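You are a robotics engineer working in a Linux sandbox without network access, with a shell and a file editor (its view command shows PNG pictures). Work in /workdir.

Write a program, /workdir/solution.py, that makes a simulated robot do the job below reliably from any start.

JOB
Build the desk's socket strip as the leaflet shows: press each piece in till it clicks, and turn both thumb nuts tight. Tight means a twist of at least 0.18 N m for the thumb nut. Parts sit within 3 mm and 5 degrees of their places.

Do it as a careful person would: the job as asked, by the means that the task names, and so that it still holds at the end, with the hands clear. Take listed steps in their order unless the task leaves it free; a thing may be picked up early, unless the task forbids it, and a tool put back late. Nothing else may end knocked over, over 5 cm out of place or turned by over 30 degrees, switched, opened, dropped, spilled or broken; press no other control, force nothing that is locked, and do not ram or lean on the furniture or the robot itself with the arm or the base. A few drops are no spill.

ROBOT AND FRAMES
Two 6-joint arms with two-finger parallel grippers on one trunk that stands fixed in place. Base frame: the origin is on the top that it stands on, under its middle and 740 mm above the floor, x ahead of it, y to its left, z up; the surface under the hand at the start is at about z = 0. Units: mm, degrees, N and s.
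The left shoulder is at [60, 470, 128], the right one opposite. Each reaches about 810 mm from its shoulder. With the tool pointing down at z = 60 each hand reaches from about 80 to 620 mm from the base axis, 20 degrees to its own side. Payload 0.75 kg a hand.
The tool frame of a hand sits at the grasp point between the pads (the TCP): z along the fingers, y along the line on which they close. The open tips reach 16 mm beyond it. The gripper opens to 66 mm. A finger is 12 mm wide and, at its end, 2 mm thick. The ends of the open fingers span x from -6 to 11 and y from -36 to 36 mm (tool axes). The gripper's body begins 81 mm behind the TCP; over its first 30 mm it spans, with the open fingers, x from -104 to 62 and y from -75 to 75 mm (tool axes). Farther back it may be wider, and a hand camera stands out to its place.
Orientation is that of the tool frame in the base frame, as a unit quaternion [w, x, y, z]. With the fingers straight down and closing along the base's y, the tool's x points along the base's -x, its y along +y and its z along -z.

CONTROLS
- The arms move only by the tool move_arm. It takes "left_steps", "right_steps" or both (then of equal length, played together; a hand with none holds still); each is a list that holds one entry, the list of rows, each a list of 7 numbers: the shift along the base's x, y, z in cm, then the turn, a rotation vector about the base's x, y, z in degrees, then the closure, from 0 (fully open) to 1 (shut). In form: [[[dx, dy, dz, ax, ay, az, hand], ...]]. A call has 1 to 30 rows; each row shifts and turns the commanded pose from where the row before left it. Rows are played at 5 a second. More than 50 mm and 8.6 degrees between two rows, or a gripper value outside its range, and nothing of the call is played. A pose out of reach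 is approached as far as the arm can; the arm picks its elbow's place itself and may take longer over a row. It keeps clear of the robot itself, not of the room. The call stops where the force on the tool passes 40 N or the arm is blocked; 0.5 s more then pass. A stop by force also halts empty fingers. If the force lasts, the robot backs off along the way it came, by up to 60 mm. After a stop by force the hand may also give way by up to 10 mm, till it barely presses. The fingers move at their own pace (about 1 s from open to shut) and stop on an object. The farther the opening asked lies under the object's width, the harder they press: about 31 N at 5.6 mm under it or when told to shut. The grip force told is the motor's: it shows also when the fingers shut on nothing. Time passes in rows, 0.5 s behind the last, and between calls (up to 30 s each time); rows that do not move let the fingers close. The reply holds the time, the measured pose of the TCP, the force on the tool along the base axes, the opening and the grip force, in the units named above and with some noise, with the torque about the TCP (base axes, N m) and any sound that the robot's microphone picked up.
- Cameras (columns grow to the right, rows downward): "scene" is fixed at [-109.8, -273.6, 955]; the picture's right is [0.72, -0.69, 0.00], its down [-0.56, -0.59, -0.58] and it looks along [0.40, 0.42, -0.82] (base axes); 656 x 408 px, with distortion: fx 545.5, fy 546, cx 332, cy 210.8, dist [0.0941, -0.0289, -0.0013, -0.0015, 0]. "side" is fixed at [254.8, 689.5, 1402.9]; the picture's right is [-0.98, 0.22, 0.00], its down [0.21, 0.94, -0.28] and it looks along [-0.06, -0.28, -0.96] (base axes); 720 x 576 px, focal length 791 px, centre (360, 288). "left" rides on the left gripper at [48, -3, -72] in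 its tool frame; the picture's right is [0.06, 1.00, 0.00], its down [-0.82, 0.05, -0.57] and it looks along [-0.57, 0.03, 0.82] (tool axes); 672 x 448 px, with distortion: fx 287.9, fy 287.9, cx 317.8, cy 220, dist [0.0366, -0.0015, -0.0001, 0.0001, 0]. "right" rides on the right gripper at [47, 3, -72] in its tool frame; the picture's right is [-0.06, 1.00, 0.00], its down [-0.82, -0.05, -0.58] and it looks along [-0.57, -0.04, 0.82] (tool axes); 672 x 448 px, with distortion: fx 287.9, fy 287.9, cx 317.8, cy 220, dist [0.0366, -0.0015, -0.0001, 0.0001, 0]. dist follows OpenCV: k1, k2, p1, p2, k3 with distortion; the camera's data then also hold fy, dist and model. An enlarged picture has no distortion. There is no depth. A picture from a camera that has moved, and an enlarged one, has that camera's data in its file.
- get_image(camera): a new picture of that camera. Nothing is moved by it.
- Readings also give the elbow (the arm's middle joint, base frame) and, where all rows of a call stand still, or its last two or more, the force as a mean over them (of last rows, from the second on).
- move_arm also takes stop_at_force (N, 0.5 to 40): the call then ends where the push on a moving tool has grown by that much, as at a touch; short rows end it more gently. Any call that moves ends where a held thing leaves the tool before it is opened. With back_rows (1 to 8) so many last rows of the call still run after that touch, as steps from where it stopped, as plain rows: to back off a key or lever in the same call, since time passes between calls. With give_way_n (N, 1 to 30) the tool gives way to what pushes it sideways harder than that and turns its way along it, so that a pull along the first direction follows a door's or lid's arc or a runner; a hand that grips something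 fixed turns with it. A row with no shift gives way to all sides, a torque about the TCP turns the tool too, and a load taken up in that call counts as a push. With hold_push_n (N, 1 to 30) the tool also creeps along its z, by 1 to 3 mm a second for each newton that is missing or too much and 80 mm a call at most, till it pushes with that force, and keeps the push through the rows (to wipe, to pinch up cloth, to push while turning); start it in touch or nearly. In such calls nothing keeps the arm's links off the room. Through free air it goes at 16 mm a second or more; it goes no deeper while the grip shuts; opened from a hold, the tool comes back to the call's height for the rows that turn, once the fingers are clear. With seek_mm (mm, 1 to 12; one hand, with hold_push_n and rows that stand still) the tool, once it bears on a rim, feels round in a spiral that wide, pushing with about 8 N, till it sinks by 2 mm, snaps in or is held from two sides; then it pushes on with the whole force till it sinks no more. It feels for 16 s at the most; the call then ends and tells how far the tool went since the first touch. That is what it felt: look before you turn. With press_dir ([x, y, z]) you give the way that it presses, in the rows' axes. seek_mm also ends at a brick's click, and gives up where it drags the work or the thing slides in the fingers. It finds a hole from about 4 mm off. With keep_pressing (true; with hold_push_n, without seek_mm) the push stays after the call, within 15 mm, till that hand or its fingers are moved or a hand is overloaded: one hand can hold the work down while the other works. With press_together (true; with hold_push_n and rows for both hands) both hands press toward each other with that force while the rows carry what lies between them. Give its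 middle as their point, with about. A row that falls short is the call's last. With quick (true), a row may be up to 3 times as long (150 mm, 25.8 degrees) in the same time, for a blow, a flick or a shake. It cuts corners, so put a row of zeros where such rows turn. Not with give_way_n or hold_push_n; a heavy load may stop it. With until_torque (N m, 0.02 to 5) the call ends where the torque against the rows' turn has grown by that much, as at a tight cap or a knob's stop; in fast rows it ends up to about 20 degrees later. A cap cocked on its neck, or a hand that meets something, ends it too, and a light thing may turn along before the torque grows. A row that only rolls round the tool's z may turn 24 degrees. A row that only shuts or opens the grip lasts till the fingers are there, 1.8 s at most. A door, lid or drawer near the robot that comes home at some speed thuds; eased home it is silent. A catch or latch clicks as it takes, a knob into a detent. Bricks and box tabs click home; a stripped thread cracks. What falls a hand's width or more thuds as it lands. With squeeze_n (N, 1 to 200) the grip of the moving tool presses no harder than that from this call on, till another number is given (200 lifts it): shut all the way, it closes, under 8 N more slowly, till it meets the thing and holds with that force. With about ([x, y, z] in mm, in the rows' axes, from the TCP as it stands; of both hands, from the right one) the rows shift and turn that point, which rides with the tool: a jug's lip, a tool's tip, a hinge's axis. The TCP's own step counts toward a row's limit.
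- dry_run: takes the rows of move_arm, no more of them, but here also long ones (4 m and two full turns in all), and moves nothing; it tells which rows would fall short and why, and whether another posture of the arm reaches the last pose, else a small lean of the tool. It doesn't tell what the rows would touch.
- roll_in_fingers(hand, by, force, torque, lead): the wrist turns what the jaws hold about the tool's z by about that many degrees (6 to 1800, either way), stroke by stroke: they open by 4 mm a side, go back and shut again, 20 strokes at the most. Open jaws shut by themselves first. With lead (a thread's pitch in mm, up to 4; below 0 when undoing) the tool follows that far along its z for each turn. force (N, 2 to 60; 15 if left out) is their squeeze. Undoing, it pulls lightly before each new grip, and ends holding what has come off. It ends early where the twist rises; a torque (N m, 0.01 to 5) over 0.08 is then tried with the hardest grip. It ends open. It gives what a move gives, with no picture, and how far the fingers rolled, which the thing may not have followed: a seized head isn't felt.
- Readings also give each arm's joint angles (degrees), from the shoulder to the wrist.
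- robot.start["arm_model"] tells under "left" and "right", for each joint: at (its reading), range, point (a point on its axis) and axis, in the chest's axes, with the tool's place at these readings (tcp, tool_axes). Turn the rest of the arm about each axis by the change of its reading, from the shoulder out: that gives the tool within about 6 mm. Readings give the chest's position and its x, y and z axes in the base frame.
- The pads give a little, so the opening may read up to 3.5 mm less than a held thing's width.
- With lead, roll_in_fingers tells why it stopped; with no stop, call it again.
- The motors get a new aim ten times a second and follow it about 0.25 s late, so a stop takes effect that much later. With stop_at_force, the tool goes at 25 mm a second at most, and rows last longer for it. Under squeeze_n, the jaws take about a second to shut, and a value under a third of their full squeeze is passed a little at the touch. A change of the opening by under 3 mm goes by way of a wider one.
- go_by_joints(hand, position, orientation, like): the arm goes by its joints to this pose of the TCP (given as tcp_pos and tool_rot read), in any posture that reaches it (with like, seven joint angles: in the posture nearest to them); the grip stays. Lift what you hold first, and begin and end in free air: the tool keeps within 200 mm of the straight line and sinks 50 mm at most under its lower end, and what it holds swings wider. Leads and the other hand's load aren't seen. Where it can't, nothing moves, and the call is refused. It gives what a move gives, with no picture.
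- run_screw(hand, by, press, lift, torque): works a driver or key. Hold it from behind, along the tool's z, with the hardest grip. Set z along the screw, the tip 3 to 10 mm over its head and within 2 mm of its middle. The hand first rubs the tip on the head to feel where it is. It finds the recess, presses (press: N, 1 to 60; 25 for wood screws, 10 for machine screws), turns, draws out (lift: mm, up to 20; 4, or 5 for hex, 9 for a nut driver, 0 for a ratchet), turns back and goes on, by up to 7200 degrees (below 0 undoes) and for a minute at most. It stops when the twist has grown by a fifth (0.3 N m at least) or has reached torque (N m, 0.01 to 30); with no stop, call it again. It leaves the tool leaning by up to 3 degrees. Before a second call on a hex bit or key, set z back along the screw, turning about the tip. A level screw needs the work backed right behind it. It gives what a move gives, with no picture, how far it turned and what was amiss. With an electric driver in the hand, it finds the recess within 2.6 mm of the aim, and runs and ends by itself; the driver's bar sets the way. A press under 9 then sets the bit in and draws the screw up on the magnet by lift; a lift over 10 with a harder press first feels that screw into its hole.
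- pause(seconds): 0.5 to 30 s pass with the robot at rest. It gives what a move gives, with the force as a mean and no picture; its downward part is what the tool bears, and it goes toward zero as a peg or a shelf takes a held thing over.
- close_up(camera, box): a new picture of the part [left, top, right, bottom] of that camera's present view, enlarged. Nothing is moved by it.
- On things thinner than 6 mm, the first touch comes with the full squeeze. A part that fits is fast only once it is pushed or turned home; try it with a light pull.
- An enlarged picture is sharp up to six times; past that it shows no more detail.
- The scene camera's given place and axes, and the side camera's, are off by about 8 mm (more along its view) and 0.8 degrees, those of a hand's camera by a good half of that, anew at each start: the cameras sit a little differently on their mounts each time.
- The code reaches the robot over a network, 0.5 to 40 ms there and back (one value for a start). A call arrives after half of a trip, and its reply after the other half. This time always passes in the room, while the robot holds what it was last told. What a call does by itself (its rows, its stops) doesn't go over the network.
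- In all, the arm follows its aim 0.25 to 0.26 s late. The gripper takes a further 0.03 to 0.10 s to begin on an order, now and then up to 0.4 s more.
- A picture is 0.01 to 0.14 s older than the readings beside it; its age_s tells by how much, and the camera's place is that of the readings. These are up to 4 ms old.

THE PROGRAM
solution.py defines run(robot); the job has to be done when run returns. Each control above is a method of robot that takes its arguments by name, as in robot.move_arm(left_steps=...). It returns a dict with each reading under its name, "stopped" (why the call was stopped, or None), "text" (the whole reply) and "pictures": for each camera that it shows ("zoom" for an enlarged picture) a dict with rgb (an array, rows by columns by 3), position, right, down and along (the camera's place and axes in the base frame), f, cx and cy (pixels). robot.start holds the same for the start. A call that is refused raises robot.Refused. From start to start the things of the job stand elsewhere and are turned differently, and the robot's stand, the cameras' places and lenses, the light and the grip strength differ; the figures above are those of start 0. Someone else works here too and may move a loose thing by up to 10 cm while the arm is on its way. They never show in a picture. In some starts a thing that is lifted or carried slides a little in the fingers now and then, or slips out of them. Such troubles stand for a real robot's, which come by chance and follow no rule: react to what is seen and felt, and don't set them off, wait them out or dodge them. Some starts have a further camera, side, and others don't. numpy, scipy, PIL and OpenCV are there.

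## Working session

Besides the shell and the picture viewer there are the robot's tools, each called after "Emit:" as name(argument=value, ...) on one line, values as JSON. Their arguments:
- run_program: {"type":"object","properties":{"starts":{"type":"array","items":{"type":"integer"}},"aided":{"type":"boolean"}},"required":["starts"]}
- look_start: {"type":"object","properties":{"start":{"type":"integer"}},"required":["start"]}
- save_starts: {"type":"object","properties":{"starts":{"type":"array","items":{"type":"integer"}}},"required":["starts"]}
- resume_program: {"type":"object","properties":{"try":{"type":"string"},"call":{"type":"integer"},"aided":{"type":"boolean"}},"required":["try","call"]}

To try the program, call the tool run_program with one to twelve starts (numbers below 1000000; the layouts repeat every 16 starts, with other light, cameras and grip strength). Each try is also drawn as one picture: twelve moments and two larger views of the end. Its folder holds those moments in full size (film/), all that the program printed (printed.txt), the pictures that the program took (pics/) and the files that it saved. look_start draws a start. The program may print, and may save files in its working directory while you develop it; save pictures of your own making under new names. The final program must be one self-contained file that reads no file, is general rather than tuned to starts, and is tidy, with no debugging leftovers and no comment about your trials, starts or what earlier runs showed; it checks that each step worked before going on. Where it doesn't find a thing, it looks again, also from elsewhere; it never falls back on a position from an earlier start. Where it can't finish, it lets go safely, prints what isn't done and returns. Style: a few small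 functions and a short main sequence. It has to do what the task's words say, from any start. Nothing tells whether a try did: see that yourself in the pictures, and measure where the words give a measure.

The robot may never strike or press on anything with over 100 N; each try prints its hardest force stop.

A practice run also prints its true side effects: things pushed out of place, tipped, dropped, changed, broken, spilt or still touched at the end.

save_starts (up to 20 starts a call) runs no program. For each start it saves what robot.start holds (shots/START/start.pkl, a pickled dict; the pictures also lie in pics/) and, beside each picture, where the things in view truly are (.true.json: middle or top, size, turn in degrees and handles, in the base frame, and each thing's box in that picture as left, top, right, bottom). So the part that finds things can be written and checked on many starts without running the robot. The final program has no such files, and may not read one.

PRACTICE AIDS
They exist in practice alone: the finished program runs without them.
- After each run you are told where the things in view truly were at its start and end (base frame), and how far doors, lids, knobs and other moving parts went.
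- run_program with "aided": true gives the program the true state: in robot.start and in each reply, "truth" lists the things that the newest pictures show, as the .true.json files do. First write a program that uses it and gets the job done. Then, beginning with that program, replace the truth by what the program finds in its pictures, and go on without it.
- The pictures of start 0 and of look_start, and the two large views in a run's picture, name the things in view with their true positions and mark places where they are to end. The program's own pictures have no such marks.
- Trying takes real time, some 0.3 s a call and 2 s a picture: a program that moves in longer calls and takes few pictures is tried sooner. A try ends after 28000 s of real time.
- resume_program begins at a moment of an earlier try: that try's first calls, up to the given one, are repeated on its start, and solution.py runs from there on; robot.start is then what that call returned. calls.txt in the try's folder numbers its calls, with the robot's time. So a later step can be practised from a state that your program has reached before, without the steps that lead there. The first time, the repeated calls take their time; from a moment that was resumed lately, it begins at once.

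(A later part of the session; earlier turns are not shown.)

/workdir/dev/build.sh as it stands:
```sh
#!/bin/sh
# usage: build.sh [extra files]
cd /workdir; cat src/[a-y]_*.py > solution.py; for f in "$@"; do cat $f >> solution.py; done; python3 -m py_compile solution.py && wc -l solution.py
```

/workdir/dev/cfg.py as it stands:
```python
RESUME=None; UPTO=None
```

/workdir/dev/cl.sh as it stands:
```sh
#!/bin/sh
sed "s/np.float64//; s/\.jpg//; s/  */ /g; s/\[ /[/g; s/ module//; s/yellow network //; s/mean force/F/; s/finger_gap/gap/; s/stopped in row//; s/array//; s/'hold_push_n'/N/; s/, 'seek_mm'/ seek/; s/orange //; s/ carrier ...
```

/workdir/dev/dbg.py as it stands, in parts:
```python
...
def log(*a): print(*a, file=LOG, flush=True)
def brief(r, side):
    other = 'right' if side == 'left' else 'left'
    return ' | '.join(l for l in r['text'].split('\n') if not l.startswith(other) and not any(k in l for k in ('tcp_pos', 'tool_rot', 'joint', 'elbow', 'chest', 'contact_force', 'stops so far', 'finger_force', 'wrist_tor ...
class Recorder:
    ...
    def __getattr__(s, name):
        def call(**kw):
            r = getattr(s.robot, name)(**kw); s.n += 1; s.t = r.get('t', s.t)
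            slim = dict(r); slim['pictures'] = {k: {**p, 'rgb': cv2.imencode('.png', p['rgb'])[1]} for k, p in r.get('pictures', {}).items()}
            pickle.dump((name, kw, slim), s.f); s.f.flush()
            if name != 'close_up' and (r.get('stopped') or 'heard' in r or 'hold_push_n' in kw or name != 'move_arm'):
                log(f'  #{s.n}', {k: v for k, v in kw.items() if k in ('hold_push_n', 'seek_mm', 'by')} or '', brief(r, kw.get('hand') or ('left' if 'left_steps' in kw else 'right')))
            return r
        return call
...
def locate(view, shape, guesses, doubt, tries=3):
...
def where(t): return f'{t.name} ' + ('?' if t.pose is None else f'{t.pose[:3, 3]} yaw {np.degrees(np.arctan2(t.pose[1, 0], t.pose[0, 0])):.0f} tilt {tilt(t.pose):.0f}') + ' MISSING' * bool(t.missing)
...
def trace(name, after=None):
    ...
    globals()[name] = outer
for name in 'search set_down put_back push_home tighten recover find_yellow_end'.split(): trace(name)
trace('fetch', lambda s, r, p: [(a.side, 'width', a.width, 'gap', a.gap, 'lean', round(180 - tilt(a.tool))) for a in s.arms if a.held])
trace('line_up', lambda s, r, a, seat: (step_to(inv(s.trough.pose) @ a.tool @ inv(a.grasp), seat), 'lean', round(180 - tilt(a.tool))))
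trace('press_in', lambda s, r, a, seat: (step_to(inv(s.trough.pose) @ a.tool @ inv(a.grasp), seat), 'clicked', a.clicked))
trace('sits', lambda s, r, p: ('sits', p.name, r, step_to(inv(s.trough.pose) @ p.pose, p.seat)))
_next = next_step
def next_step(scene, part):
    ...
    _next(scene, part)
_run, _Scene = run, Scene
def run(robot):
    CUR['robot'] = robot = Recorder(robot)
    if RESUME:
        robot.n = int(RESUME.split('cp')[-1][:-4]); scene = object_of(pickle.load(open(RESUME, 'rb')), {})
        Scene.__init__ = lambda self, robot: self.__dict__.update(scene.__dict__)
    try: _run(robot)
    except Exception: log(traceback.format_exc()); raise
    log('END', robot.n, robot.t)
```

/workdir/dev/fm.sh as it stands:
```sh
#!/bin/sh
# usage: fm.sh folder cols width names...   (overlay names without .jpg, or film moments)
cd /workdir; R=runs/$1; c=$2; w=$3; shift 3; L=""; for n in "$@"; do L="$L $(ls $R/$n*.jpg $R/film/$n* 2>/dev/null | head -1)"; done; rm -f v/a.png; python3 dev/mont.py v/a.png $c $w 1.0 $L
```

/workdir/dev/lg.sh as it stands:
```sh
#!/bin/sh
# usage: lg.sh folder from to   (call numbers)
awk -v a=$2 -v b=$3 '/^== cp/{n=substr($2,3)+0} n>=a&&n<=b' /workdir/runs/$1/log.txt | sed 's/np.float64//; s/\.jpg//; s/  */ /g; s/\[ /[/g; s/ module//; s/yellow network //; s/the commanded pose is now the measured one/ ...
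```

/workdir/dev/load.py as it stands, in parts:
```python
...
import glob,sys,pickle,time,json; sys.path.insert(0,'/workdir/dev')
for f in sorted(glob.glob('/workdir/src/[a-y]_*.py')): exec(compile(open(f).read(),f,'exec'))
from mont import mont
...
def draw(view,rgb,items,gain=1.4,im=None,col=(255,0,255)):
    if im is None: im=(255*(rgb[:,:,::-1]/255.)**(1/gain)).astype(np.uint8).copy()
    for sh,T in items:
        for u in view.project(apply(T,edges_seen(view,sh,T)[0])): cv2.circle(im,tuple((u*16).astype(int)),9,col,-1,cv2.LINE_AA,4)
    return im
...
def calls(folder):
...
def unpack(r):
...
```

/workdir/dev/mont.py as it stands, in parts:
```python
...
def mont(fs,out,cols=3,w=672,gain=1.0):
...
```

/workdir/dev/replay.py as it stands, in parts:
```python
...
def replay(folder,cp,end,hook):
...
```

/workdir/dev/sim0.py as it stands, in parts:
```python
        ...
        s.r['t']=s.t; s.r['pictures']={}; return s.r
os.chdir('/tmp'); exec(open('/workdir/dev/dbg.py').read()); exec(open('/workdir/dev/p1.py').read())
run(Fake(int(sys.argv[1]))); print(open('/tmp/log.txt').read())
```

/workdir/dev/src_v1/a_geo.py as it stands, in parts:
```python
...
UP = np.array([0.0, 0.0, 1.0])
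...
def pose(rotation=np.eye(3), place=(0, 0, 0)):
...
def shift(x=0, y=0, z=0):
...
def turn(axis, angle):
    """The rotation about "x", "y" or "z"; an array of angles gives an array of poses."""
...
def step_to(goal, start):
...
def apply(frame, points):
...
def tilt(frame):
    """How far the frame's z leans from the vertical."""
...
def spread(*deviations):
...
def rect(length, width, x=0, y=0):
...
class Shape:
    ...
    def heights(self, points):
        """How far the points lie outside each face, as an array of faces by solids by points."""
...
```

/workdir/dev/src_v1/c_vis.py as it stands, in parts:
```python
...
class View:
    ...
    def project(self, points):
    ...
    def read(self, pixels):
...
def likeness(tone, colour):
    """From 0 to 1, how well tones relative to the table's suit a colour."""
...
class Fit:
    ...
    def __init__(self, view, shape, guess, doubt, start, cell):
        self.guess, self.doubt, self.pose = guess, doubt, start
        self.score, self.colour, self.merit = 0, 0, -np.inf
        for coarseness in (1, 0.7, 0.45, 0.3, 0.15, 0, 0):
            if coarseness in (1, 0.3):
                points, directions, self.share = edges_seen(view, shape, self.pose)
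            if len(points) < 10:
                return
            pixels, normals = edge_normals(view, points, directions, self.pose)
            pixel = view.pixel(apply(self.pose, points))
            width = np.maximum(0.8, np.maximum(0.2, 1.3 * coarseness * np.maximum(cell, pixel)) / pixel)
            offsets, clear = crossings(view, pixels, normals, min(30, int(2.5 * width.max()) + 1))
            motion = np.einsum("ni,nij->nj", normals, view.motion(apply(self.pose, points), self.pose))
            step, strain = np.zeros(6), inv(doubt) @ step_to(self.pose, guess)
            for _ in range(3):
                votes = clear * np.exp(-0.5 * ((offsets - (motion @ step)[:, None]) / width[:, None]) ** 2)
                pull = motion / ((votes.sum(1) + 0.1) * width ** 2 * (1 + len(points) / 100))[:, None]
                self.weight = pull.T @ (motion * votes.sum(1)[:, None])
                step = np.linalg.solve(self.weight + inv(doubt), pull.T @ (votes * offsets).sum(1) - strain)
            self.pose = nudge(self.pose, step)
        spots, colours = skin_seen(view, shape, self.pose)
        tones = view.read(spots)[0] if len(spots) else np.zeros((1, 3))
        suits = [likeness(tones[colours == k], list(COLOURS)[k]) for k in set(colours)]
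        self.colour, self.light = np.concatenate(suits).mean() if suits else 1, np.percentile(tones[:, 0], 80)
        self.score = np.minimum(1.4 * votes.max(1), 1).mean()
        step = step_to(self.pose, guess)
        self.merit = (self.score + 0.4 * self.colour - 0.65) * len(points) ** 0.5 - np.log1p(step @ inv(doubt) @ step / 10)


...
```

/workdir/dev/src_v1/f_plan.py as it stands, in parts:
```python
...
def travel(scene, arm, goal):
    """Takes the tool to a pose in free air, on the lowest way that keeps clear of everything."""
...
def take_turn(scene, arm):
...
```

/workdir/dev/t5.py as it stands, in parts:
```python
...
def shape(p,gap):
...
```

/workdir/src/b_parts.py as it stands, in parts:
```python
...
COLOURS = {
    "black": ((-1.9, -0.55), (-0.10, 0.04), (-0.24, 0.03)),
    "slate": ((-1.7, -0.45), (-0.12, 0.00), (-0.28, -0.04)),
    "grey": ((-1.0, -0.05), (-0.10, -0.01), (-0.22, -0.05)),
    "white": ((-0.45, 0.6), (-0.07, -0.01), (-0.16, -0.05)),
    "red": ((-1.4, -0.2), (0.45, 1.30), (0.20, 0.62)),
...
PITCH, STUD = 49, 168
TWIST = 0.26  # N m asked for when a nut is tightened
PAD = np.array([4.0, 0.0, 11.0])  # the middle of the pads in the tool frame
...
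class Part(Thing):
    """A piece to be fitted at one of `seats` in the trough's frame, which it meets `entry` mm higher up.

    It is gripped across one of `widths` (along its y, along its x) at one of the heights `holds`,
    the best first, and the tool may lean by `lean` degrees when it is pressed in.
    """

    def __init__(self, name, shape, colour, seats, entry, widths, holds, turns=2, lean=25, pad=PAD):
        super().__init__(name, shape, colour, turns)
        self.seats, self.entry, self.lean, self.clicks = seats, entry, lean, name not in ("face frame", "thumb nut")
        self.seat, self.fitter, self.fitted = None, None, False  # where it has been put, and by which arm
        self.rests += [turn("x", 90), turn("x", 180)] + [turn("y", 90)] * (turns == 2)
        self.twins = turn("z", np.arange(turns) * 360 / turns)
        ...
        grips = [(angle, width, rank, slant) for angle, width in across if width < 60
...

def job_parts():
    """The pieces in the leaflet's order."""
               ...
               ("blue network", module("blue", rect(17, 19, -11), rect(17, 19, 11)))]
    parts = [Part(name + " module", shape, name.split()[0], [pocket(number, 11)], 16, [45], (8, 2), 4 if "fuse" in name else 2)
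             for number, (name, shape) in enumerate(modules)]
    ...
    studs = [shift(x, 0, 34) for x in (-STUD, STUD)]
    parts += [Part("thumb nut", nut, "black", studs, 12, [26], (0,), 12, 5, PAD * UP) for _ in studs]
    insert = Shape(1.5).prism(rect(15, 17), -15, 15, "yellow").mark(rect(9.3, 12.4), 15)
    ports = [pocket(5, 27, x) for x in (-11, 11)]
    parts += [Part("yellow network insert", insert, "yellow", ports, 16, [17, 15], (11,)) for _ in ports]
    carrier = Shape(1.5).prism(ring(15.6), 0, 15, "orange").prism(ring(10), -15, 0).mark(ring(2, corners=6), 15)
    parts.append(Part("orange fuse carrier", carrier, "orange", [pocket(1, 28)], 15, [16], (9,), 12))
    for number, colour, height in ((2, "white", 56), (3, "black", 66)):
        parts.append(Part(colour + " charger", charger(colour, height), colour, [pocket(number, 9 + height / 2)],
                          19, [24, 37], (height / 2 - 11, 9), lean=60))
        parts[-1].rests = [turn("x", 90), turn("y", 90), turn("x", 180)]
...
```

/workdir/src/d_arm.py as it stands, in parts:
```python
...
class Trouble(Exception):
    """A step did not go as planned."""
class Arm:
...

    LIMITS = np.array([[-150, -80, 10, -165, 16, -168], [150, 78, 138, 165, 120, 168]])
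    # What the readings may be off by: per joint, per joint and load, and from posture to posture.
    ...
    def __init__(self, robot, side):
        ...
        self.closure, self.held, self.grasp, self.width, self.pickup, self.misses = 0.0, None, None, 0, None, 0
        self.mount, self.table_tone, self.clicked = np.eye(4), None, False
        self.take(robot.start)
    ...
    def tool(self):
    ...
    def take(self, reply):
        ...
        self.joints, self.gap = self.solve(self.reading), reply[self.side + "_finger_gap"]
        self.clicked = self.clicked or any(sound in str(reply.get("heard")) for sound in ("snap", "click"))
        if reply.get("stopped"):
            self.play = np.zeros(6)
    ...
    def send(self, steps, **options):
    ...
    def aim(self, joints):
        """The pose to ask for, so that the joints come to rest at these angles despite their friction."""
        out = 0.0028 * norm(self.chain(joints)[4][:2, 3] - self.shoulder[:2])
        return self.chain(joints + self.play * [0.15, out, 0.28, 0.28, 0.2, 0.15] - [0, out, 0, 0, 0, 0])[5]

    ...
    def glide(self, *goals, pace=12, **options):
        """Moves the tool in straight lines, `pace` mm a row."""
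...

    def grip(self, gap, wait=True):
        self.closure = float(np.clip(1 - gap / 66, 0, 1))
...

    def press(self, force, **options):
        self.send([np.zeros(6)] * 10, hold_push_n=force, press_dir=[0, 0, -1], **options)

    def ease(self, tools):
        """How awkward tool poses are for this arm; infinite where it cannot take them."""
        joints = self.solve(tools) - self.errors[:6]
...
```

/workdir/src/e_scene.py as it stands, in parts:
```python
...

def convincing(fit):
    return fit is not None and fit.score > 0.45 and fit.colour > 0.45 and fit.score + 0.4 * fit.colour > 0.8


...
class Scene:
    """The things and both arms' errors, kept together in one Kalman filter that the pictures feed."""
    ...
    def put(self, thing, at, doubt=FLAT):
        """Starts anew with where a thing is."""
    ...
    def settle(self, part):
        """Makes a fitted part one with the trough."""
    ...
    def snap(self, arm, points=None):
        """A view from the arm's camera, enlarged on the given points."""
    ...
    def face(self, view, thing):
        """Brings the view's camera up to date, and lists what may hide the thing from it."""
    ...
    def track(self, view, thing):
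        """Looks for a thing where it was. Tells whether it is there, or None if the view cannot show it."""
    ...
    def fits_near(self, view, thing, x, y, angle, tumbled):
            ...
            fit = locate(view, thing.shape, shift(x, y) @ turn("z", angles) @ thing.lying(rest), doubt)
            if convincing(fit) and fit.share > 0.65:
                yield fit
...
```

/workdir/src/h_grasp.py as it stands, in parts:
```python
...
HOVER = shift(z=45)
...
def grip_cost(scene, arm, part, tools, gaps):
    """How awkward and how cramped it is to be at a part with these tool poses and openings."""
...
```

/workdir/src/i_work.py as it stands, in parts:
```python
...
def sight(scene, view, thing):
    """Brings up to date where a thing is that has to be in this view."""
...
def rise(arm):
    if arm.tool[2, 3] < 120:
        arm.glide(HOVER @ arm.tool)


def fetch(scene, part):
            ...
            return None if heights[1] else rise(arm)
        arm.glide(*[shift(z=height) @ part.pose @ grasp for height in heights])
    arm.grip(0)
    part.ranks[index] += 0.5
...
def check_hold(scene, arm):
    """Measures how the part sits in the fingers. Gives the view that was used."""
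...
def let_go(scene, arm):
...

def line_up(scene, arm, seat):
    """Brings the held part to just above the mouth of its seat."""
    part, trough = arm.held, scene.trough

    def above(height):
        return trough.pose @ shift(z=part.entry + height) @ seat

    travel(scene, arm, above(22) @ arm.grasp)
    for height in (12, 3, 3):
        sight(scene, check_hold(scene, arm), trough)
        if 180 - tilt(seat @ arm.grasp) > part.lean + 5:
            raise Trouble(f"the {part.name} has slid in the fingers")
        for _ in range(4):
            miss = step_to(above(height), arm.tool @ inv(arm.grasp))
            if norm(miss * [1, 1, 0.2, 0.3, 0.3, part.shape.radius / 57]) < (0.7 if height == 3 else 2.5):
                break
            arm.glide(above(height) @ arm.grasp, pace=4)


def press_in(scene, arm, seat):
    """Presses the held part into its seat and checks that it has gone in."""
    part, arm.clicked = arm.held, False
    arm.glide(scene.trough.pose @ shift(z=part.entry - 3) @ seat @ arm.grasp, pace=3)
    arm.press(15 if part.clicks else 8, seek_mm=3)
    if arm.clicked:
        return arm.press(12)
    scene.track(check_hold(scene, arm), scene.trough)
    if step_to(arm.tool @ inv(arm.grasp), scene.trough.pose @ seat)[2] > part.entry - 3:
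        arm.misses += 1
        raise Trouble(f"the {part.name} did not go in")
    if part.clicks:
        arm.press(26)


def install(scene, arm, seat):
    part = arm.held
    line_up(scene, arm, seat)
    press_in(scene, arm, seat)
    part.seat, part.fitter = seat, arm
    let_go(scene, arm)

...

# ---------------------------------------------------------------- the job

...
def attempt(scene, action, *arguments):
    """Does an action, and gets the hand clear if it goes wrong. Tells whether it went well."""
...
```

```bash
cd /workdir; cp -r src dev/src_v2; python3 - <<'E'
import re
def sub(f,a,b):
    s=open('/workdir/src/'+f).read(); assert s.count(a)==1,(f,a,s.count(a)); open('/workdir/src/'+f,'w').write(s.replace(a,b))
# arm
sub('d_arm.py','self.mount, self.table_tone, self.clicked = np.eye(4), None, False','self.mount, self.table_tone, self.clicks = np.eye(4), None, 0')
sub('d_arm.py','''        self.clicked = self.clicked or any(sound in str(reply.get("heard")) for sound in ("snap", "click"))
''','''        heard = str(reply.get("heard"))
        self.clicks += ("snap" in heard or "click" in heard) - ("pop" in heard)
''')
sub('d_arm.py','''self.play * [0.15, out, 0.28, 0.28, 0.2, 0.15]''','''self.play * [0.12, 0.75 * out, 0.2, 0.2, 0.15, 0.1]''')
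sub('d_arm.py','''    def grip(self, gap, wait=True):''','''    def inch(self, goal, within=0.7):
        """Closes in on a pose from above, in steps that the joints' friction lets through without overshoot.

        Tells whether the pads, or the corners of what is held, have got there.
        """
        marks = apply(inv(self.grasp), self.held.shape.corners) if self.held else rect(0, self.gap) @ np.eye(2, 3) + PAD
        drop = max(self.tool[2, 3] - goal[2, 3], 0) + 8
        for _ in range(12):
            miss, step = apply(goal, marks) - apply(self.tool, marks), step_to(goal, self.tool)
            if norm(miss[:, :2], axis=1).max() < within and step[2] > -1.2:
                return True
            step[2] = np.clip(step[2], -min(drop, 4), 0)
            drop += step[2]
            if self.send([step / max(1, norm(step[:2]) / 8, norm(step[3:]) / 4)])["stopped"]:
                raise Trouble(f"the {self.side} arm was stopped")
        return norm(step[:3]) < 2

    def roll(self, angle, pace, **options):
        """Turns the last joint alone, `pace` degrees a row. Gives the reason if that ends early."""
        count = int(abs(angle) / pace) + 1
        step = np.r_[0, 0, 0, self.aim(self.joints)[:3, 2] * angle / count]
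        return self.send([step] * count + [np.zeros(6)], **options)["stopped"]

    def grip(self, gap, wait=True):''')
sub('d_arm.py','''    def press(self, force, **options):
        self.send([np.zeros(6)] * 10, hold_push_n=force, press_dir=[0, 0, -1], **options)
''','''    def press(self, force, **options):
        """Presses straight down, and then takes the load off again."""
        self.send([np.zeros(6)] * 15, hold_push_n=force, press_dir=[0, 0, -1], **options)
        self.send([np.zeros(6)] * 10, hold_push_n=1, press_dir=[0, 0, -1])
''')
sub('d_arm.py','[[-150, -80, 10, -165, 16, -168], [150, 78, 138, 165, 120, 168]]','[[-150, -80, 16, -165, 16, -168], [150, 76, 138, 165, 120, 168]]')
# colour
sub('c_vis.py','''        self.score, self.colour, self.merit = 0, 0, -np.inf''','''        self.score, self.colour, self.shaded, self.merit = 0, 0, 0, -np.inf''')
sub('c_vis.py','''        suits = [likeness(tones[colours == k], list(COLOURS)[k]) for k in set(colours)]
        self.colour, self.light = np.concatenate(suits).mean() if suits else 1, np.percentile(tones[:, 0], 80)
''','''        suits = np.concatenate([likeness(tones[colours == k], list(COLOURS)[k]) for k in set(colours)] or [[1]])
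        self.colour, self.shaded, self.light = suits.mean(), (suits ** 0.2).mean(), np.percentile(tones[:, 0], 80)
''')
sub('e_scene.py','''def convincing(fit):
    return fit is not None and fit.score > 0.45 and fit.colour > 0.45 and fit.score + 0.4 * fit.colour > 0.8
''','''def convincing(fit, expected=True):
    """Whether a fit shows its thing. Where the thing is expected, its colour may be shaded by the hand."""
    colour = fit and (fit.shaded if expected else fit.colour)
    return fit is not None and fit.score > 0.45 and colour > 0.45 and fit.score + 0.4 * colour > 0.8
''')
sub('e_scene.py','if convincing(fit) and fit.share > 0.65:','if convincing(fit, expected=False) and fit.share > 0.65:')
# parts
sub('b_parts.py','''    the best first, and the tool may lean by `lean` degrees when it is pressed in.''','''    the best first, and the tool may lean by `lean` degrees when it is set in. A piece that clicks
    is pushed home with the fingertips `span` mm apart.''')
sub('b_parts.py','entry, widths, holds, turns=2, lean=25, pad=PAD):','entry, widths, holds, span=0, turns=2, lean=25, pad=PAD):')
sub('b_parts.py','''self.seats, self.entry, self.lean, self.clicks = seats, entry, lean, name not in ("face frame", "thumb nut")
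        self.seat, self.fitter, self.fitted = None, None, False  # where it has been put, and by which arm''','''self.seats, self.entry, self.lean, self.span, self.clicks = seats, entry, lean, span, span > 0
        self.seat, self.fitted = None, False''')
sub('b_parts.py','[45], (8, 2), 4 if','[45], (8, 2), 35, 4 if')
sub('b_parts.py','[26], (0,), 12, 5, PAD * UP)','[26], (0,), 0, 12, 5, PAD * UP)')
sub('b_parts.py','[17, 15], (11,))','[17, 15], (11,), 12)')
sub('b_parts.py','[16], (9,), 12))','[16], (10,), 6, 12))')
sub('b_parts.py','(height / 2 - 11, 9), lean=60)','(height / 2 - 11, 9), 12, lean=60)')
sub('b_parts.py','TWIST = 0.26','TWIST = 0.24')
# work
s=open('/workdir/src/i_work.py').read()
a=s.index('def line_up'); b=s.index('# ---------------------------------------------------------------- the job')
s=s[:a]+'''def line_up(scene, arm, seat):
    """Brings the held part to just above the mouth of its seat."""
    part, trough = arm.held, scene.trough
    travel(scene, arm, trough.pose @ shift(z=part.entry + 24) @ seat @ arm.grasp)
    for height, move in ((12, arm.glide), (5, arm.inch), (2, arm.inch)):
        sight(scene, check_hold(scene, arm), trough)
        if 180 - tilt(seat @ arm.grasp) > part.lean + 5:
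            raise Trouble(f"the {part.name} has slid in the fingers")
        move(trough.pose @ shift(z=part.entry + height) @ seat @ arm.grasp)


def press_in(scene, arm, seat):
    """Presses the held part into its seat and checks that it has gone in."""
    part, trough, clicks = arm.held, scene.trough, arm.clicks
    if arm.inch(trough.pose @ shift(z=part.entry - 5) @ seat @ arm.grasp, 1.5) and not part.clicks:
        arm.press(5)
    else:
        arm.press(15 if part.clicks else 8, seek_mm=3)
    if arm.clicks <= clicks:
        scene.track(check_hold(scene, arm), trough)
        if step_to(arm.tool @ inv(arm.grasp), trough.pose @ seat)[2] > part.entry - 3:
            arm.misses += 1
            raise Trouble(f"the {part.name} did not go in")


def install(scene, arm, seat):
    line_up(scene, arm, seat)
    press_in(scene, arm, seat)
    arm.held.seat = seat
    let_go(scene, arm)


def hover_over(scene, part, grasps, gap):
    """Takes the better placed hand to above the best of these poses in the trough's frame, and gives both."""
    tools = shift(z=4) @ scene.trough.pose @ grasps
    costs = np.array([grip_cost(scene, arm, part, tools, gap) + 2 * (arm is not scene.active) for arm in scene.arms])
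    if np.isinf(costs.min()):
        raise Trouble(f"neither hand can get onto the {part.name}")
    side, index = np.unravel_index(costs.argmin(), costs.shape)
    arm = scene.arms[side]
    take_turn(scene, arm)
    arm.grip(gap, wait=False)
    travel(scene, arm, shift(z=22) @ tools[index])
    return arm, grasps[index]


def come_down(scene, arm, grasp):
    """Takes a look at the trough and lowers the hand to a pose in its frame."""
    sight(scene, scene.snap(arm), scene.trough)
    arm.glide(shift(z=5) @ scene.trough.pose @ grasp, pace=5)
    arm.inch(scene.trough.pose @ grasp, 1)


def push_home(scene, part, force):
    """Pushes on the top of a part in its seat with the fingertips."""
    top = part.seat @ shift(z=part.shape.pieces[0][:, 2].max() + 3)
    grasps = np.concatenate([top @ part.twins @ turn("y", 180 + lean) @ shift(-PAD[0], 0, -16) for lean in (0, -15, 15)])
    arm, grasp = hover_over(scene, part, grasps, part.span)
    raised_by = 0 if part.fitted else np.clip(step_to(part.pose, scene.trough.pose @ part.seat)[2], 0, part.entry)
    come_down(scene, arm, shift(z=raised_by) @ grasp)
    arm.press(8)
    arm.press(force)
    rise(arm)


def latch(scene, part):
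    """Pushes the part home if its click is owing, or those next to it if one has sprung out. Tells whether all clicked."""
    seated = sorted((each for each in scene.parts if each.clicks and each.seat is not None),
                    key=lambda each: norm(each.seat[:3, 3] - part.seat[:3, 3]))
    for each, force in [(part, 24)] + [(each, 30) for each in seated[:3]]:
        if sum(arm.clicks for arm in scene.arms) < len(seated):
            attempt(scene, push_home, each, force)
    owing = len(seated) - sum(arm.clicks for arm in scene.arms)
    return owing <= 0


def stroke(scene, arm, nut, angle, pace, torque):
    """Takes a new grip on a nut and turns it on. Gives how far it went before the twist rose to `torque`."""
    arm.roll(-angle / 2 - arm.joints[5], 22)
    x, y = (inv(scene.trough.pose) @ arm.tool)[:2, 0]
    come_down(scene, arm, pose(place=nut.seat[:3, 3]) @ turn("z", np.degrees(np.arctan2(y, x))) @ turn("x", 180) @ shift(z=-12))
    arm.grip(0)
    if abs(arm.gap + 1.5 - nut.widths[0]) > 4:
        nut.seat, nut.missing, nut.dropped = None, True, True
        raise Trouble("the thumb nut is not on its stud")
    start, stopped = arm.joints[5], arm.roll(angle, pace, until_torque=torque)
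    turned = arm.joints[5] - start if stopped else np.inf
    arm.grip(40)
    arm.glide(shift(z=18) @ arm.tool)
    scene.put(nut, scene.trough.pose @ nut.seat)
    return turned


def tighten(scene, nut):
    """Runs a nut down its stud and turns it till it resists the full twist twice in a row."""
    arm, _ = hover_over(scene, nut, nut.seat @ nut.twins @ turn("y", 180) @ shift(z=-12), 40)
    held = 0
    for _ in range(12):
        if stroke(scene, arm, nut, 290, 14, 0.08) < np.inf:
            break
    for _ in range(6):
        held = held + 1 if stroke(scene, arm, nut, 50, 2, TWIST) < np.inf else 0
        if held == 2:
            return rise(arm)
    raise Trouble("the thumb nut is not tight yet")


def sits(scene, part):
    """Tells from a picture whether a part is down in its seat."""
    view = scene.snap(scene.active)
    scene.track(view, scene.trough)
    scene.face(view, part)
    guesses = [scene.trough.pose @ shift(z=height) @ part.seat for height in range(0, part.entry, 4)]
    fit = locate(view, part.shape, guesses, spread(0.5, 0.5, 3, 1, 1, 1))
    if not convincing(fit):
        part.missing = part.dropped = True
        return False
    scene.put(part, fit.pose, spread(2, 2, 2, 2, 2, 2))
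    return step_to(fit.pose, guesses[0])[2] < 2.5


def fasten(scene, part):
    """Makes a part fast that stands in its seat."""
    fast = part.clicks and latch(scene, part)
    if part.name == "thumb nut":
        tighten(scene, part)
        fast = True
    if not (sits(scene, part) or fast):
        part.seat = None
        raise Trouble(f"the {part.name} is not down in its seat")
    scene.settle(part)


'''+s[b:]
open('/workdir/src/i_work.py','w').write(s)
sub('i_work.py','''    if arm.tool[2, 3] < 120:
        arm.glide(HOVER @ arm.tool)
''','''    goal = HOVER @ arm.tool
    for _ in range(2):
        if arm.tool[2, 3] < min(goal[2, 3] - 15, 130):
            arm.glide(goal)
''')
sub('i_work.py','''        arm.glide(*[shift(z=height) @ part.pose @ grasp for height in heights])
    arm.grip(0)''','''        if heights[1]:
            arm.glide(*[shift(z=height) @ part.pose @ grasp for height in heights])
    arm.inch(part.pose @ grasp, 1)
    arm.grip(0)''')
s=open('/workdir/dev/dbg.py').read()
s=s.replace("'clicked', a.clicked","'clicks', a.clicks").replace("'search set_down put_back push_home tighten recover find_yellow_end'","'search set_down put_back push_home tighten recover find_yellow_end'")
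s=s.replace("_next = next_step","trace('stroke', lambda s, r, a, n, *x: (x, round(r, 1), where(s.trough)))\n_next = next_step")
s=s.replace("if k in ('hold_push_n', 'seek_mm', 'by')}","if k in ('hold_push_n', 'seek_mm', 'until_torque')}").replace("'hold_push_n' in kw or","kw.get('hold_push_n', 0) > 1 or")
s=s.replace("        Scene.__init__ = lambda","        patch(scene)\n        Scene.__init__ = lambda")
s=s.replace("_run, _Scene = run, Scene","""def patch(scene):
    for old, new in zip(scene.parts, job_parts()):
        for k, v in new.__dict__.items():
            if k not in ('pose', 'missing', 'dropped', 'lights', 'seat', 'seats', 'fitted'): setattr(old, k, v)
    for arm in scene.arms:
        if not hasattr(arm, 'clicks'): arm.clicks = sum(p.clicks and p.fitted for p in scene.parts) * (arm is scene.active)
_run, _Scene = run, Scene""")
open('/workdir/dev/dbg.py','w').write(s)
E
echo "RESUME='/workdir/runs/016_start6/cp233.pkl'; UPTO=9" > dev/cfg.py; grep "^== cp2[2-5]" runs/016_start6/log.txt
```

```text
== cp232 cpu=58 face frame
== cp233 cpu=58 thumb nut
== cp241 cpu=59 thumb nut
== cp253 cpu=62 thumb nut
```

```bash
cd /workdir; python3 - <<'E'
s=open('/workdir/dev/dbg.py').read()
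s=s.replace("""'finger_force', 'wrist_torque')))""","""'finger_force', 'wrist_torque' if not twist else 'XX')))""").replace("def brief(r, side):","def brief(r, side, twist=False):")
s=s.replace("else 'right')))\n            return r","else 'right'), 'until_torque' in kw))\n            return r").replace("or name != 'move_arm')","or 'until_torque' in kw or name != 'move_arm')")
open('/workdir/dev/dbg.py','w').write(s)
E
dev/build.sh dev/dbg.py dev/cfg.py; python3 -m pyflakes solution.py 2>&1 | head
```

```text
1587 solution.py
python3.13: No module named pyflakes
```

Emit:
resume_program(try="016_start6", call=233)

```text
start 6: the program ran to its end; ended at 992 s after 393 calls; force stops 0; side effects: strip nut0 on the floor; picture: runs/019_start6/film.png
truly, at the start (base frame, mm): socket trough middle [305.0, 130.0, 26.0], turned -92.0 degrees; face frame middle [426.0, 106.0, 8.0], turned 84.0 degrees; black switch module middle [293.0, 388.0, 19.0], turned -113.0 degrees; grey fuse module middle [539.0, 416.0, 17.0], turned -159.0 degrees; white socket module middle [407.0, 388.0, 17.0], turned 110.0 degrees; red socket module middle [213.0, 98.0, 17.0], turned 53.0 degrees; green charging module middle [140.0, 301.0, 17.0], turned -103.0 degrees; blue network module middle [163.0, 180.0, 17.0], turned 116.0 degrees; thumb nut middle [360.0, -196.0, 8.0], turned -132.0 degrees; yellow network insert middle [476.0, -222.0, 15.0], turned 22.0 degrees; thumb nut middle [431.0, -198.0, 8.0], turned -169.0 degrees; yellow network insert middle [485.0, -293.0, 15.0], turned 100.0 degrees; white charger middle [58.0, -84.0, 12.0], turned -177.0 degrees; black charger middle [248.0, -195.0, 12.0], turned 157.0 degrees; orange fuse carrier middle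 [189.0, -124.0, 15.0], turned 175.0 degrees; red spray head middle [251.0, -340.0, 37.0], turned -90.0 degrees
truly, at the end (base frame, mm): socket trough middle [303.0, 126.0, 26.0], turned -92.0 degrees; face frame middle [303.0, 126.0, 32.0], turned 88.0 degrees; black switch module middle [307.0, 249.0, 27.0], turned -92.0 degrees; grey fuse module middle [306.0, 200.0, 25.0], turned 88.0 degrees; white socket module middle [304.0, 151.0, 25.0], turned 88.0 degrees; red socket module middle [303.0, 102.0, 25.0], turned 88.0 degrees; green charging module middle [301.0, 53.0, 25.0], turned -92.0 degrees; blue network module middle [299.0, 4.0, 25.0], turned 89.0 degrees; thumb nut middle [519.0, 819.0, -732.0], turned 59.0 degrees; yellow network insert middle [476.0, -222.0, 15.0], turned 22.0 degrees; thumb nut middle [298.0, -42.0, 48.0], turned -151.0 degrees; yellow network insert middle [485.0, -293.0, 15.0], turned 100.0 degrees; white charger middle [58.0, -84.0, 12.0], turned -177.0 degrees; black charger middle [248.0, -195.0, 12.0], turned 157.0 degrees; orange fuse carrier middle [189.0, -124.0, 15.0], turned 175.0 degrees; red label bottle middle [330.0, -428.0, 67.0], turned -90.0 degrees
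Trouble: the thumb nut is not tight yet.
Trouble: the thumb nut is not tight yet.
Trouble: the thumb nut is not on its stud.
Trouble: neither hand can get at the thumb nut.
Trouble: neither hand can get at the thumb nut.
Trouble: neither hand can get at the thumb nut.
Trouble: neither hand can get at the thumb nut.
Trouble: neither hand can get at the thumb nut.
Trouble: neither hand can get at the thumb nut.
Trouble: neither hand can get at the thumb nut.
Trouble: neither hand can get at the thumb nut.
Trouble: neither hand can get at the thumb nut.
Trouble: neither hand can get at the thumb nut.
Trouble: neither hand can get at the thumb nut.
Not fitted: thumb nut, yellow network insert, yellow network insert, orange fuse carrier, white charger, black charger.
```

```bash
cd /workdir; dev/lg.sh 019_start6 233 700 220 | grep -vE 'trough s|block s|^ stroke' | sed 's/until_torque/ut/; s/wrist_torque/T/; s/the twist.*//; s/trough //' | dev/cl.sh 130 | head -75
```

```text
== cp233 cpu=2 thumb nut
 fetch #233 t=0 thumb nut [429 -208.6 8 ] yaw 0 tilt 0
 f236_1 thumb nut s0.83 c1.00 sh1.00 m4.8 [4.7 12.1 -0.6 0.1 -0 1.1]
 f236_3 thumb nut s0.63 c0.97 sh0.62 m2.5 [-0.6 5.4 -0.1 -0.1 -0.1 0.8]
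 f236_4 insert s0.90 c0.88 sh1.00 m6.9 [-0 6.8 -0.9 0.2 0.1 4.4]
 f236_5 insert s0.60 c0.84 sh1.00 m3 [-1 5.2 -0.8 0.3 0.3 4.6]
 f238_6 thumb nut s0.65 c1.00 sh1.00 m3.5 [0.5 1.4 -0.2 -0.2 0.3 -2.9]
 -> [('right', 'width', (26), 'gap', 24.4, 'lean', 1)]
== cp242 cpu=3 thumb nut
 f243_7 thumb nut s0.76 c0.98 sh0.90 m4.3 [-0.3 1 -1.5 0.4 0.1 -0.2]
 line_up #243 t=390.2 right
 f245_8 thumb nut s0.76 c0.97 sh0.90 m4.3 [0.2 -0 0.1 -0 -0.4 -0.1]
 f247_10 thumb nut s0.74 c0.97 sh0.91 m4.2 [0.2 0.1 0 0.1 -0.2 0.1]
 f253_12 thumb nut s0.77 c0.97 sh0.91 m4.4 [-0.2 0.1 -0.1 0.1 0.5 -0.1]
 -> (([-0.2, -0.5, 12.7, -0.6, 0.4, -0.1]), 'lean', 0)
 press_in #253 t=399.4 right
 #266 {N: 5} t: 412.6 | F: [-7.78, -2.61, 6.76] | gap: 24.4
 f268_14 thumb nut s0.70 c0.98 sh0.91 m3.8 [0 0.2 0.3 0.6 1.1 0.2]
 -> (([-0.6, -1.4, 2.7, -1.2, 0.9, 0.1]), 'clicks', 0)
== cp270 cpu=6 thumb nut
 tighten #270 t=418.3 thumb nut [300.3 -38.8 51.4] yaw 58 tilt 2
 #278 {'ut': 0.08} t: 438.1 | T: [-0.21, 0.04, 0.02] | gap: 24.1
 -> ((290, 14, 0.08), inf, '[307 128.4 14.3] yaw -92 tilt 0')
 #289 {'ut': 0.08} t: 451.8 | T: [0.32, -0.04, -0.02] | gap: 24.7 |  4: the torque grew by the amount asked
 -> ((290, 14, 0.08), (28.3), '[304.3 127 14.3] yaw -93 tilt 0')
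 #298 {'ut': 0.24} t: 466.3 | T: [0.11, -0.11, 0.04] | gap: 24.6
 -> ((50, 2, 0.24), inf, '[304.8 127.1 14.3] yaw -93 tilt 0')
 #306 {'ut': 0.24} t: 479.8 | T: [-0.04, 0.07, 0.07] | gap: 24.2
 -> ((50, 2, 0.24), inf, '[304.8 127.1 14.3] yaw -93 tilt 0')
 #317 {'ut': 0.24} t: 495.9 | T: [0.25, 0.03, 0.05] | gap: 24.2
 -> ((50, 2, 0.24), inf, '[304.9 127 14.3] yaw -93 tilt 0')
 #329 {'ut': 0.24} t: 513.4 | T: [0.06, 0.08, 0.1] | gap: 24.7
 -> ((50, 2, 0.24), inf, '[304.9 127 14.4] yaw -93 tilt 0')
 #347 {'ut': 0.24} t: 538.1 | T: [0.09, 0.19, 0.1] | gap: 23.9
 -> ((50, 2, 0.24), inf, '[304.8 127.1 14.4] yaw -93 tilt 0')
 #355 {'ut': 0.24} t: 551.9 | T: [0.11, 0.05, 0.05] | gap: 24.2
 -> ((50, 2, 0.24), inf, '[304.8 127.3 14.3] yaw -92 tilt 0')
!! #357 Trouble('the thumb nut is not tight yet')
 recover #357 t=554.2 right
== cp359 cpu=11 thumb nut
 tighten #359 t=556.7 thumb nut [297.9 -40.5 48.6] yaw 58 tilt 0
 #368 {'ut': 0.08} t: 568 | T: [0.13, -0.03, -0.02] | gap: 24.7 |  4: the torque grew by the amount asked
 -> ((290, 14, 0.08), (35.6), '[304.9 127.2 14.3] yaw -93 tilt 0')
 #376 {'ut': 0.24} t: 581.3 | T: [0.12, -0.07, 0.04] | gap: 24.7
 -> ((50, 2, 0.24), inf, '[305 127.2 14.3] yaw -92 tilt 0')
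 #385 {'ut': 0.24} t: 595.7 | T: [-0.03, 0.18, -0.02] | gap: 24.3
 -> ((50, 2, 0.24), inf, '[305 127.2 14.3] yaw -92 tilt 0')
 #394 {'ut': 0.24} t: 610.2 | T: [-0.01, 0.11, 0.02] | gap: 24.4
 -> ((50, 2, 0.24), inf, '[305 127.2 14.4] yaw -92 tilt 0')
 #402 {'ut': 0.24} t: 623.7 | T: [0.17, 0, 0.06] | gap: 24.6
 -> ((50, 2, 0.24), inf, '[305 127.2 14.4] yaw -92 tilt 0')
 #411 {'ut': 0.24} t: 638 | T: [0.18, 0.09, 0.03] | gap: 24.2
 -> ((50, 2, 0.24), inf, '[305 127.2 14.4] yaw -92 tilt 0')
 #430 {'ut': 0.24} t: 660 | T: [0.14, 0.03, 0.05] | gap: 24.2
 -> ((50, 2, 0.24), inf, '[305 127.3 14.4] yaw -92 tilt 0')
!! #432 Trouble('the thumb nut is not tight yet')
 recover #432 t=662.5 right
== cp434 cpu=15 thumb nut
 tighten #434 t=665 thumb nut [298.3 -40.5 48.6] yaw 58 tilt 0
 #444 {'ut': 0.08} t: 680.4 | T: [-0.05, -0.04, 0.03] | gap: 24.6
 -> ((290, 14, 0.08), inf, '[305.2 127.3 14.4] yaw -92 tilt 0')
 #452 {'ut': 0.08} t: 694.9 | T: [-0.13, 0.09, 0.01] | gap: 24.1
 -> ((290, 14, 0.08), inf, '[305.4 127.2 14.4] yaw -92 tilt 0')
 #471 {'ut': 0.08} t: 718.5 | T: [0, 0.02, 0.02] | gap: 24.2
 -> ((290, 14, 0.08), inf, '[305.3 127.3 14.4] yaw -92 tilt 0')
 #479 {'ut': 0.08} t: 736.5 | T: [-0.03, 0.11, 0.01] | gap: 24.9
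 -> ((290, 14, 0.08), inf, '[305.9 125.7 14.4] yaw -92 tilt 0')
 #488 {'ut': 0.08} t: 749.4 | T: [-0.08, 0.16, -0.13] | gap: 24.3 |  8: the torque grew by the amount asked
 -> ((290, 14, 0.08), (83.9), '[305.7 125.6 14.4] yaw -92 tilt 0')
 #496 {'ut': 0.24} t: 761.8 | T: [-0.1, -0.07, -0.05] | gap: 24.7 |  11: the torque grew by the amount asked
 -> ((50, 2, 0.24), (17.3), '[305.9 125.6 14.4] yaw -92 tilt 0')
 #515 {'ut': 0.24} t: 780.5 | T: [-0.16, -0.05, -0.06] | gap: 24 |  8: the torque grew by the amount asked
 -> ((50, 2, 0.24), (12.4), '[306 125.5 14.4] yaw -92 tilt 0')
 sits #518 t=784.4 thumb nut [300.8 -42.3 48.6] yaw 58 tilt 0
 f519_39 thumb nut s0.87 c0.99 sh0.78 m4.5 [-0.4 0.8 -3.2 -1.3 0.2 0.1]
```

```bash
cd /workdir; dev/lg.sh 019_start6 519 700 220 | grep -vE 'trough s|block s|^ stroke' | sed 's/until_torque/ut/; s/wrist_torque/T/; s/the twist.*//; s/trough //' | dev/cl.sh 130 | head -42
```

```text
== cp519 cpu=19 thumb nut
 fetch #519 t=784.4 thumb nut [357.4 -200.5 8 ] yaw 0 tilt 0
 f521_40 thumb nut s0.78 c1.00 sh1.00 m4.6 [1.9 4.2 -1.4 0.2 0.2 0.8]
 f523_42 thumb nut s0.65 c1.00 sh1.00 m3.6 [0.3 2 -0.8 -0.1 -0.2 -1.5]
 -> [('right', 'width', (26), 'gap', 24.1, 'lean', 1)]
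== cp528 cpu=22 thumb nut
 f529_43 thumb nut s0.71 c0.99 sh0.83 m3.8 [-0.2 -0.2 -1 0.7 0.7 -0 ]
 set_down #529 t=798 right
 f531_44 thumb nut s0.75 c0.99 sh0.82 m4.1 [-0.8 0.5 -0.6 -0.2 -0.3 0.1]
== cp534 cpu=24 thumb nut
 fetch #534 t=810.1 thumb nut [180 30 8.] yaw 60 tilt 0
 f538_45 thumb nut s0.78 c1.00 sh1.00 m4.4 [-0.2 -4.5 -2.7 -0.1 -0.2 0 ]
 f540_46 thumb nut s0.59 c1.00 sh1.00 m3 [-0 -0 -0.3 0.1 0.1 1.6]
 -> [('left', 'width', (26), 'gap', 24.5, 'lean', 0)]
== cp549 cpu=25 thumb nut
 f550_47 thumb nut s0.81 c0.98 sh0.83 m4.6 [0.2 -0.5 -1.6 -1 -0.4 0.1]
 line_up #550 t=833.7 left
 f552_48 thumb nut s0.79 c0.98 sh0.81 m4.3 [-0.1 0.2 -1 0.2 0.4 -0 ]
 f554_50 thumb nut s0.76 c0.98 sh0.82 m4.1 [0.2 -0.2 0.3 -0.4 -0.3 0 ]
 f558_52 thumb nut s0.76 c0.99 sh0.83 m4.2 [-0.1 -0.1 -0.2 0.1 0 -0 ]
 -> (([-0.2, 0.3, 11.9, 0 , -0.3, 0.2]), 'lean', 1)
 press_in #563 t=846.7 left
 #566 {N: 5} t: 851.7 | F: [-0.52, 0.24, 7.89] | gap: 24.5
 f568_54 thumb nut s0.73 c0.98 sh0.89 m4 [0.3 0.3 0.1 -0.4 -0.1 -0.2]
 -> (([-0.6, -0.4, 7 , -0 , -0.3, -0.2]), 'clicks', 6)
== cp570 cpu=28 thumb nut
 tighten #570 t=857.6 thumb nut [311.6 293.7 55.2] yaw 88 tilt 0
 #577 t: 867.2 | F: [1.18, 0.07, 3.19] | gap: 5.1 | heard: thud
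!! #577 Trouble('the thumb nut is not on its stud')
 recover #577 t=867.2 left
== cp580 cpu=28 thumb nut
 search #580 t=871.3 thumb nut [311.6 293.7 55.2] yaw 88 tilt 0 MISSING
 find thumb nut ? MISSING
 find thumb nut [293.5 636.3 12.8] yaw 105 tilt 90
== cp614 cpu=41 thumb nut
 fetch #614 t=952.6 thumb nut [293.5 636.3 12.8] yaw 105 tilt 90
!! #614 Trouble('neither hand can get at the thumb nut')
 recover #614 t=952.6 left
== cp615 cpu=43 thumb nut
 fetch #615 t=960.9 thumb nut [293.5 636.3 12.8] yaw 105 tilt 90
!! #615 Trouble('neither hand can get at the thumb nut')
 recover #615 t=960.9 left
```

```bash
cd /workdir; dev/lg.sh 019_start6 549 578 220 | grep -E 'trough s' | dev/cl.sh 130;  dev/fm.sh 019_start6 3 448 f558_53 f568_55 $(cd runs/019_start6; ls f57[0-9]_*.jpg | sed 's/.jpg//' | head -1); cd dev; python3 - <<'E'
from load import *
st,L=calls('019_start6')
for n in range(562,579):
    name,kw,r=L[n-234]
    if name=='move_arm':
        side='left' if 'left_steps' in kw else 'right'
        rows=np.array(kw[side+'_steps'][0]); print(n,len(rows),(rows[:,:3].sum(0)*10).round(1),rows[0,6].round(2),r[side+'_tcp_pos'],r[side+'_finger_gap'],r[side+'_contact_force'],r.get('heard'))
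E
```

```text
 f552_49 trough s0.84 c0.79 sh0.37 m11.7 [-1 -0.1 1.7 -0.1 -0 -0.6]
 f554_51 trough s0.81 c0.74 sh0.30 m9.5 [-0.4 0.2 0.7 -0.2 -0 -0.1]
 f558_53 trough s0.81 c0.74 sh0.26 m8.8 [-0.4 -0.2 0.5 -0.2 0.1 -0 ]
 f568_55 trough s0.77 c0.75 sh0.23 m7.8 [-0.1 0 -0.1 0 -0.1 -0 ]
 f573_56 trough s0.79 c0.85 sh0.15 m7 [-1.5 -0.1 0.6 0.1 -0.2 -0.2]
562 1 [ 0.7 -0.6  0. ] 1.0 [308.3, 295.6, 73.2] 24.5 [-0.2, 0.0, 0.4] None
563 1 [ 0.1 -0.7  0. ] 1.0 [308.7, 295.2, 73.2] 24.5 [-0.1, 0.2, 0.0] None
564 1 [-0.3 -0.3 -4. ] 1.0 [309.2, 294.2, 71.1] 24.5 [-0.5, -0.1, 1.0] None
565 1 [-0.8  0.8 -2.8] 1.0 [308.6, 294.6, 69.5] 24.5 [0.7, -0.2, 1.5] None
566 15 [0. 0. 0.] 1.0 [308.2, 294.9, 68.1] 24.5 [-0.5, 0.6, 5.7] None
567 10 [0. 0. 0.] 1.0 [307.8, 295.2, 68.2] 24.5 [-0.6, 0.3, 2.1] None
569 2 [0. 0. 0.] 0.48 [307.8, 295.3, 68.1] 34.1 [0.0, -0.6, 1.0] None
570 5 [ 0.7 -0.8 53.1] 0.48 [306.1, 294.6, 112.6] 34.1 [0.7, 0.2, -1.9] None
571 8 [  0.5  -0.1 -35.9] 0.39 [309.5, 292.7, 86.6] 40.0 [1.2, -0.9, 1.1] None
572 9 [0. 0. 0.] 0.39 [308.0, 294.5, 84.8] 40.0 [-1.9, 1.4, -1.6] None
574 6 [ -0.2  -0.1 -20. ] 0.39 [309.4, 293.9, 65.9] 40.0 [0.4, -0.6, 2.5] None
575 1 [-1.5  0.6 -4. ] 0.39 [308.3, 294.3, 63.1] 40.0 [0.9, 0.1, 1.6] None
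576 1 [-0.4  0.2 -3.3] 0.39 [307.8, 294.2, 59.1] 40.0 [0.4, -0.4, 2.1] None
577 2 [0. 0. 0.] 1.0 [308.3, 295.4, 58.2] 5.1 [1.5, -0.1, 5.8] thud
578 2 [0. 0. 0.] 1.0 [308.3, 295.4, 58.2] 5.1 [0.8, 0.5, 5.7] None
```

View /workdir/v/a.png

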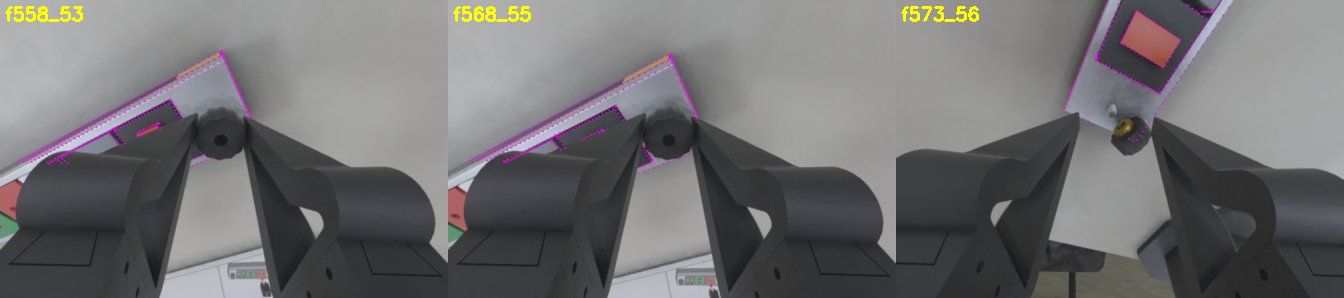

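```bash
cd /workdir/dev; cat > t33.py <<'E'
from load import *; from replay import replay
out=[]
def hook(G,name,view,shape,guesses,doubt,f,n):
    if name=='trough' and f and f.score>.6:
        nut=G['CUR']['scene'].parts[7]; T=f.pose@nut.seat
        u=view.project(T[None,:3,3])[0]; k=5; w=45
        M=np.float32([[k,0,(w-u[0])*k],[0,k,(w-u[1])*k]])
        im=cv2.warpAffine((255*np.clip(np.exp(view.tone[...,0])*.9,0,1)**.55).astype(np.uint8),M,(2*w*k,2*w*k),flags=cv2.INTER_CUBIC); im=cv2.cvtColor(im,cv2.COLOR_GRAY2BGR)
        for p in view.project(apply(T,G['edges_seen'](view,nut.shape,T)[0])): cv2.circle(im,tuple((M@np.r_[p,1]).astype(int)),1,(255,0,255),-1)
        out.append(im)
replay('019_start6',434,519,hook)
mont(out[-4:-1],'/workdir/v/a.png',3,450)
E
python3 t33.py; cd ..; ls runs/019_start6/pics | head -5;  python3 - <<'E'
import sys; sys.path.insert(0,'/workdir/dev')
from load import *
st,L=calls('019_start6'); A=[unpack(L[n-234][2])['pictures']['zoom']['rgb'][:,:,::-1] for n in (238,523)]
st,L=calls('016_start7'); A+=[unpack(L[n-1][2])['pictures']['zoom']['rgb'][:,:,::-1] for n in (310,)]
a=cv2.imread('/workdir/v/a.png'); mont([x[:,112:560].copy() for x in A],'/workdir/v/b.png',3,450,1.8); cv2.imwrite('/workdir/v/a.png',np.vstack([a,cv2.imread('/workdir/v/b.png')]))
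E
```

```text
266_zoom.json
266_zoom.png
269_zoom.json
269_zoom.png
271_zoom.json
```

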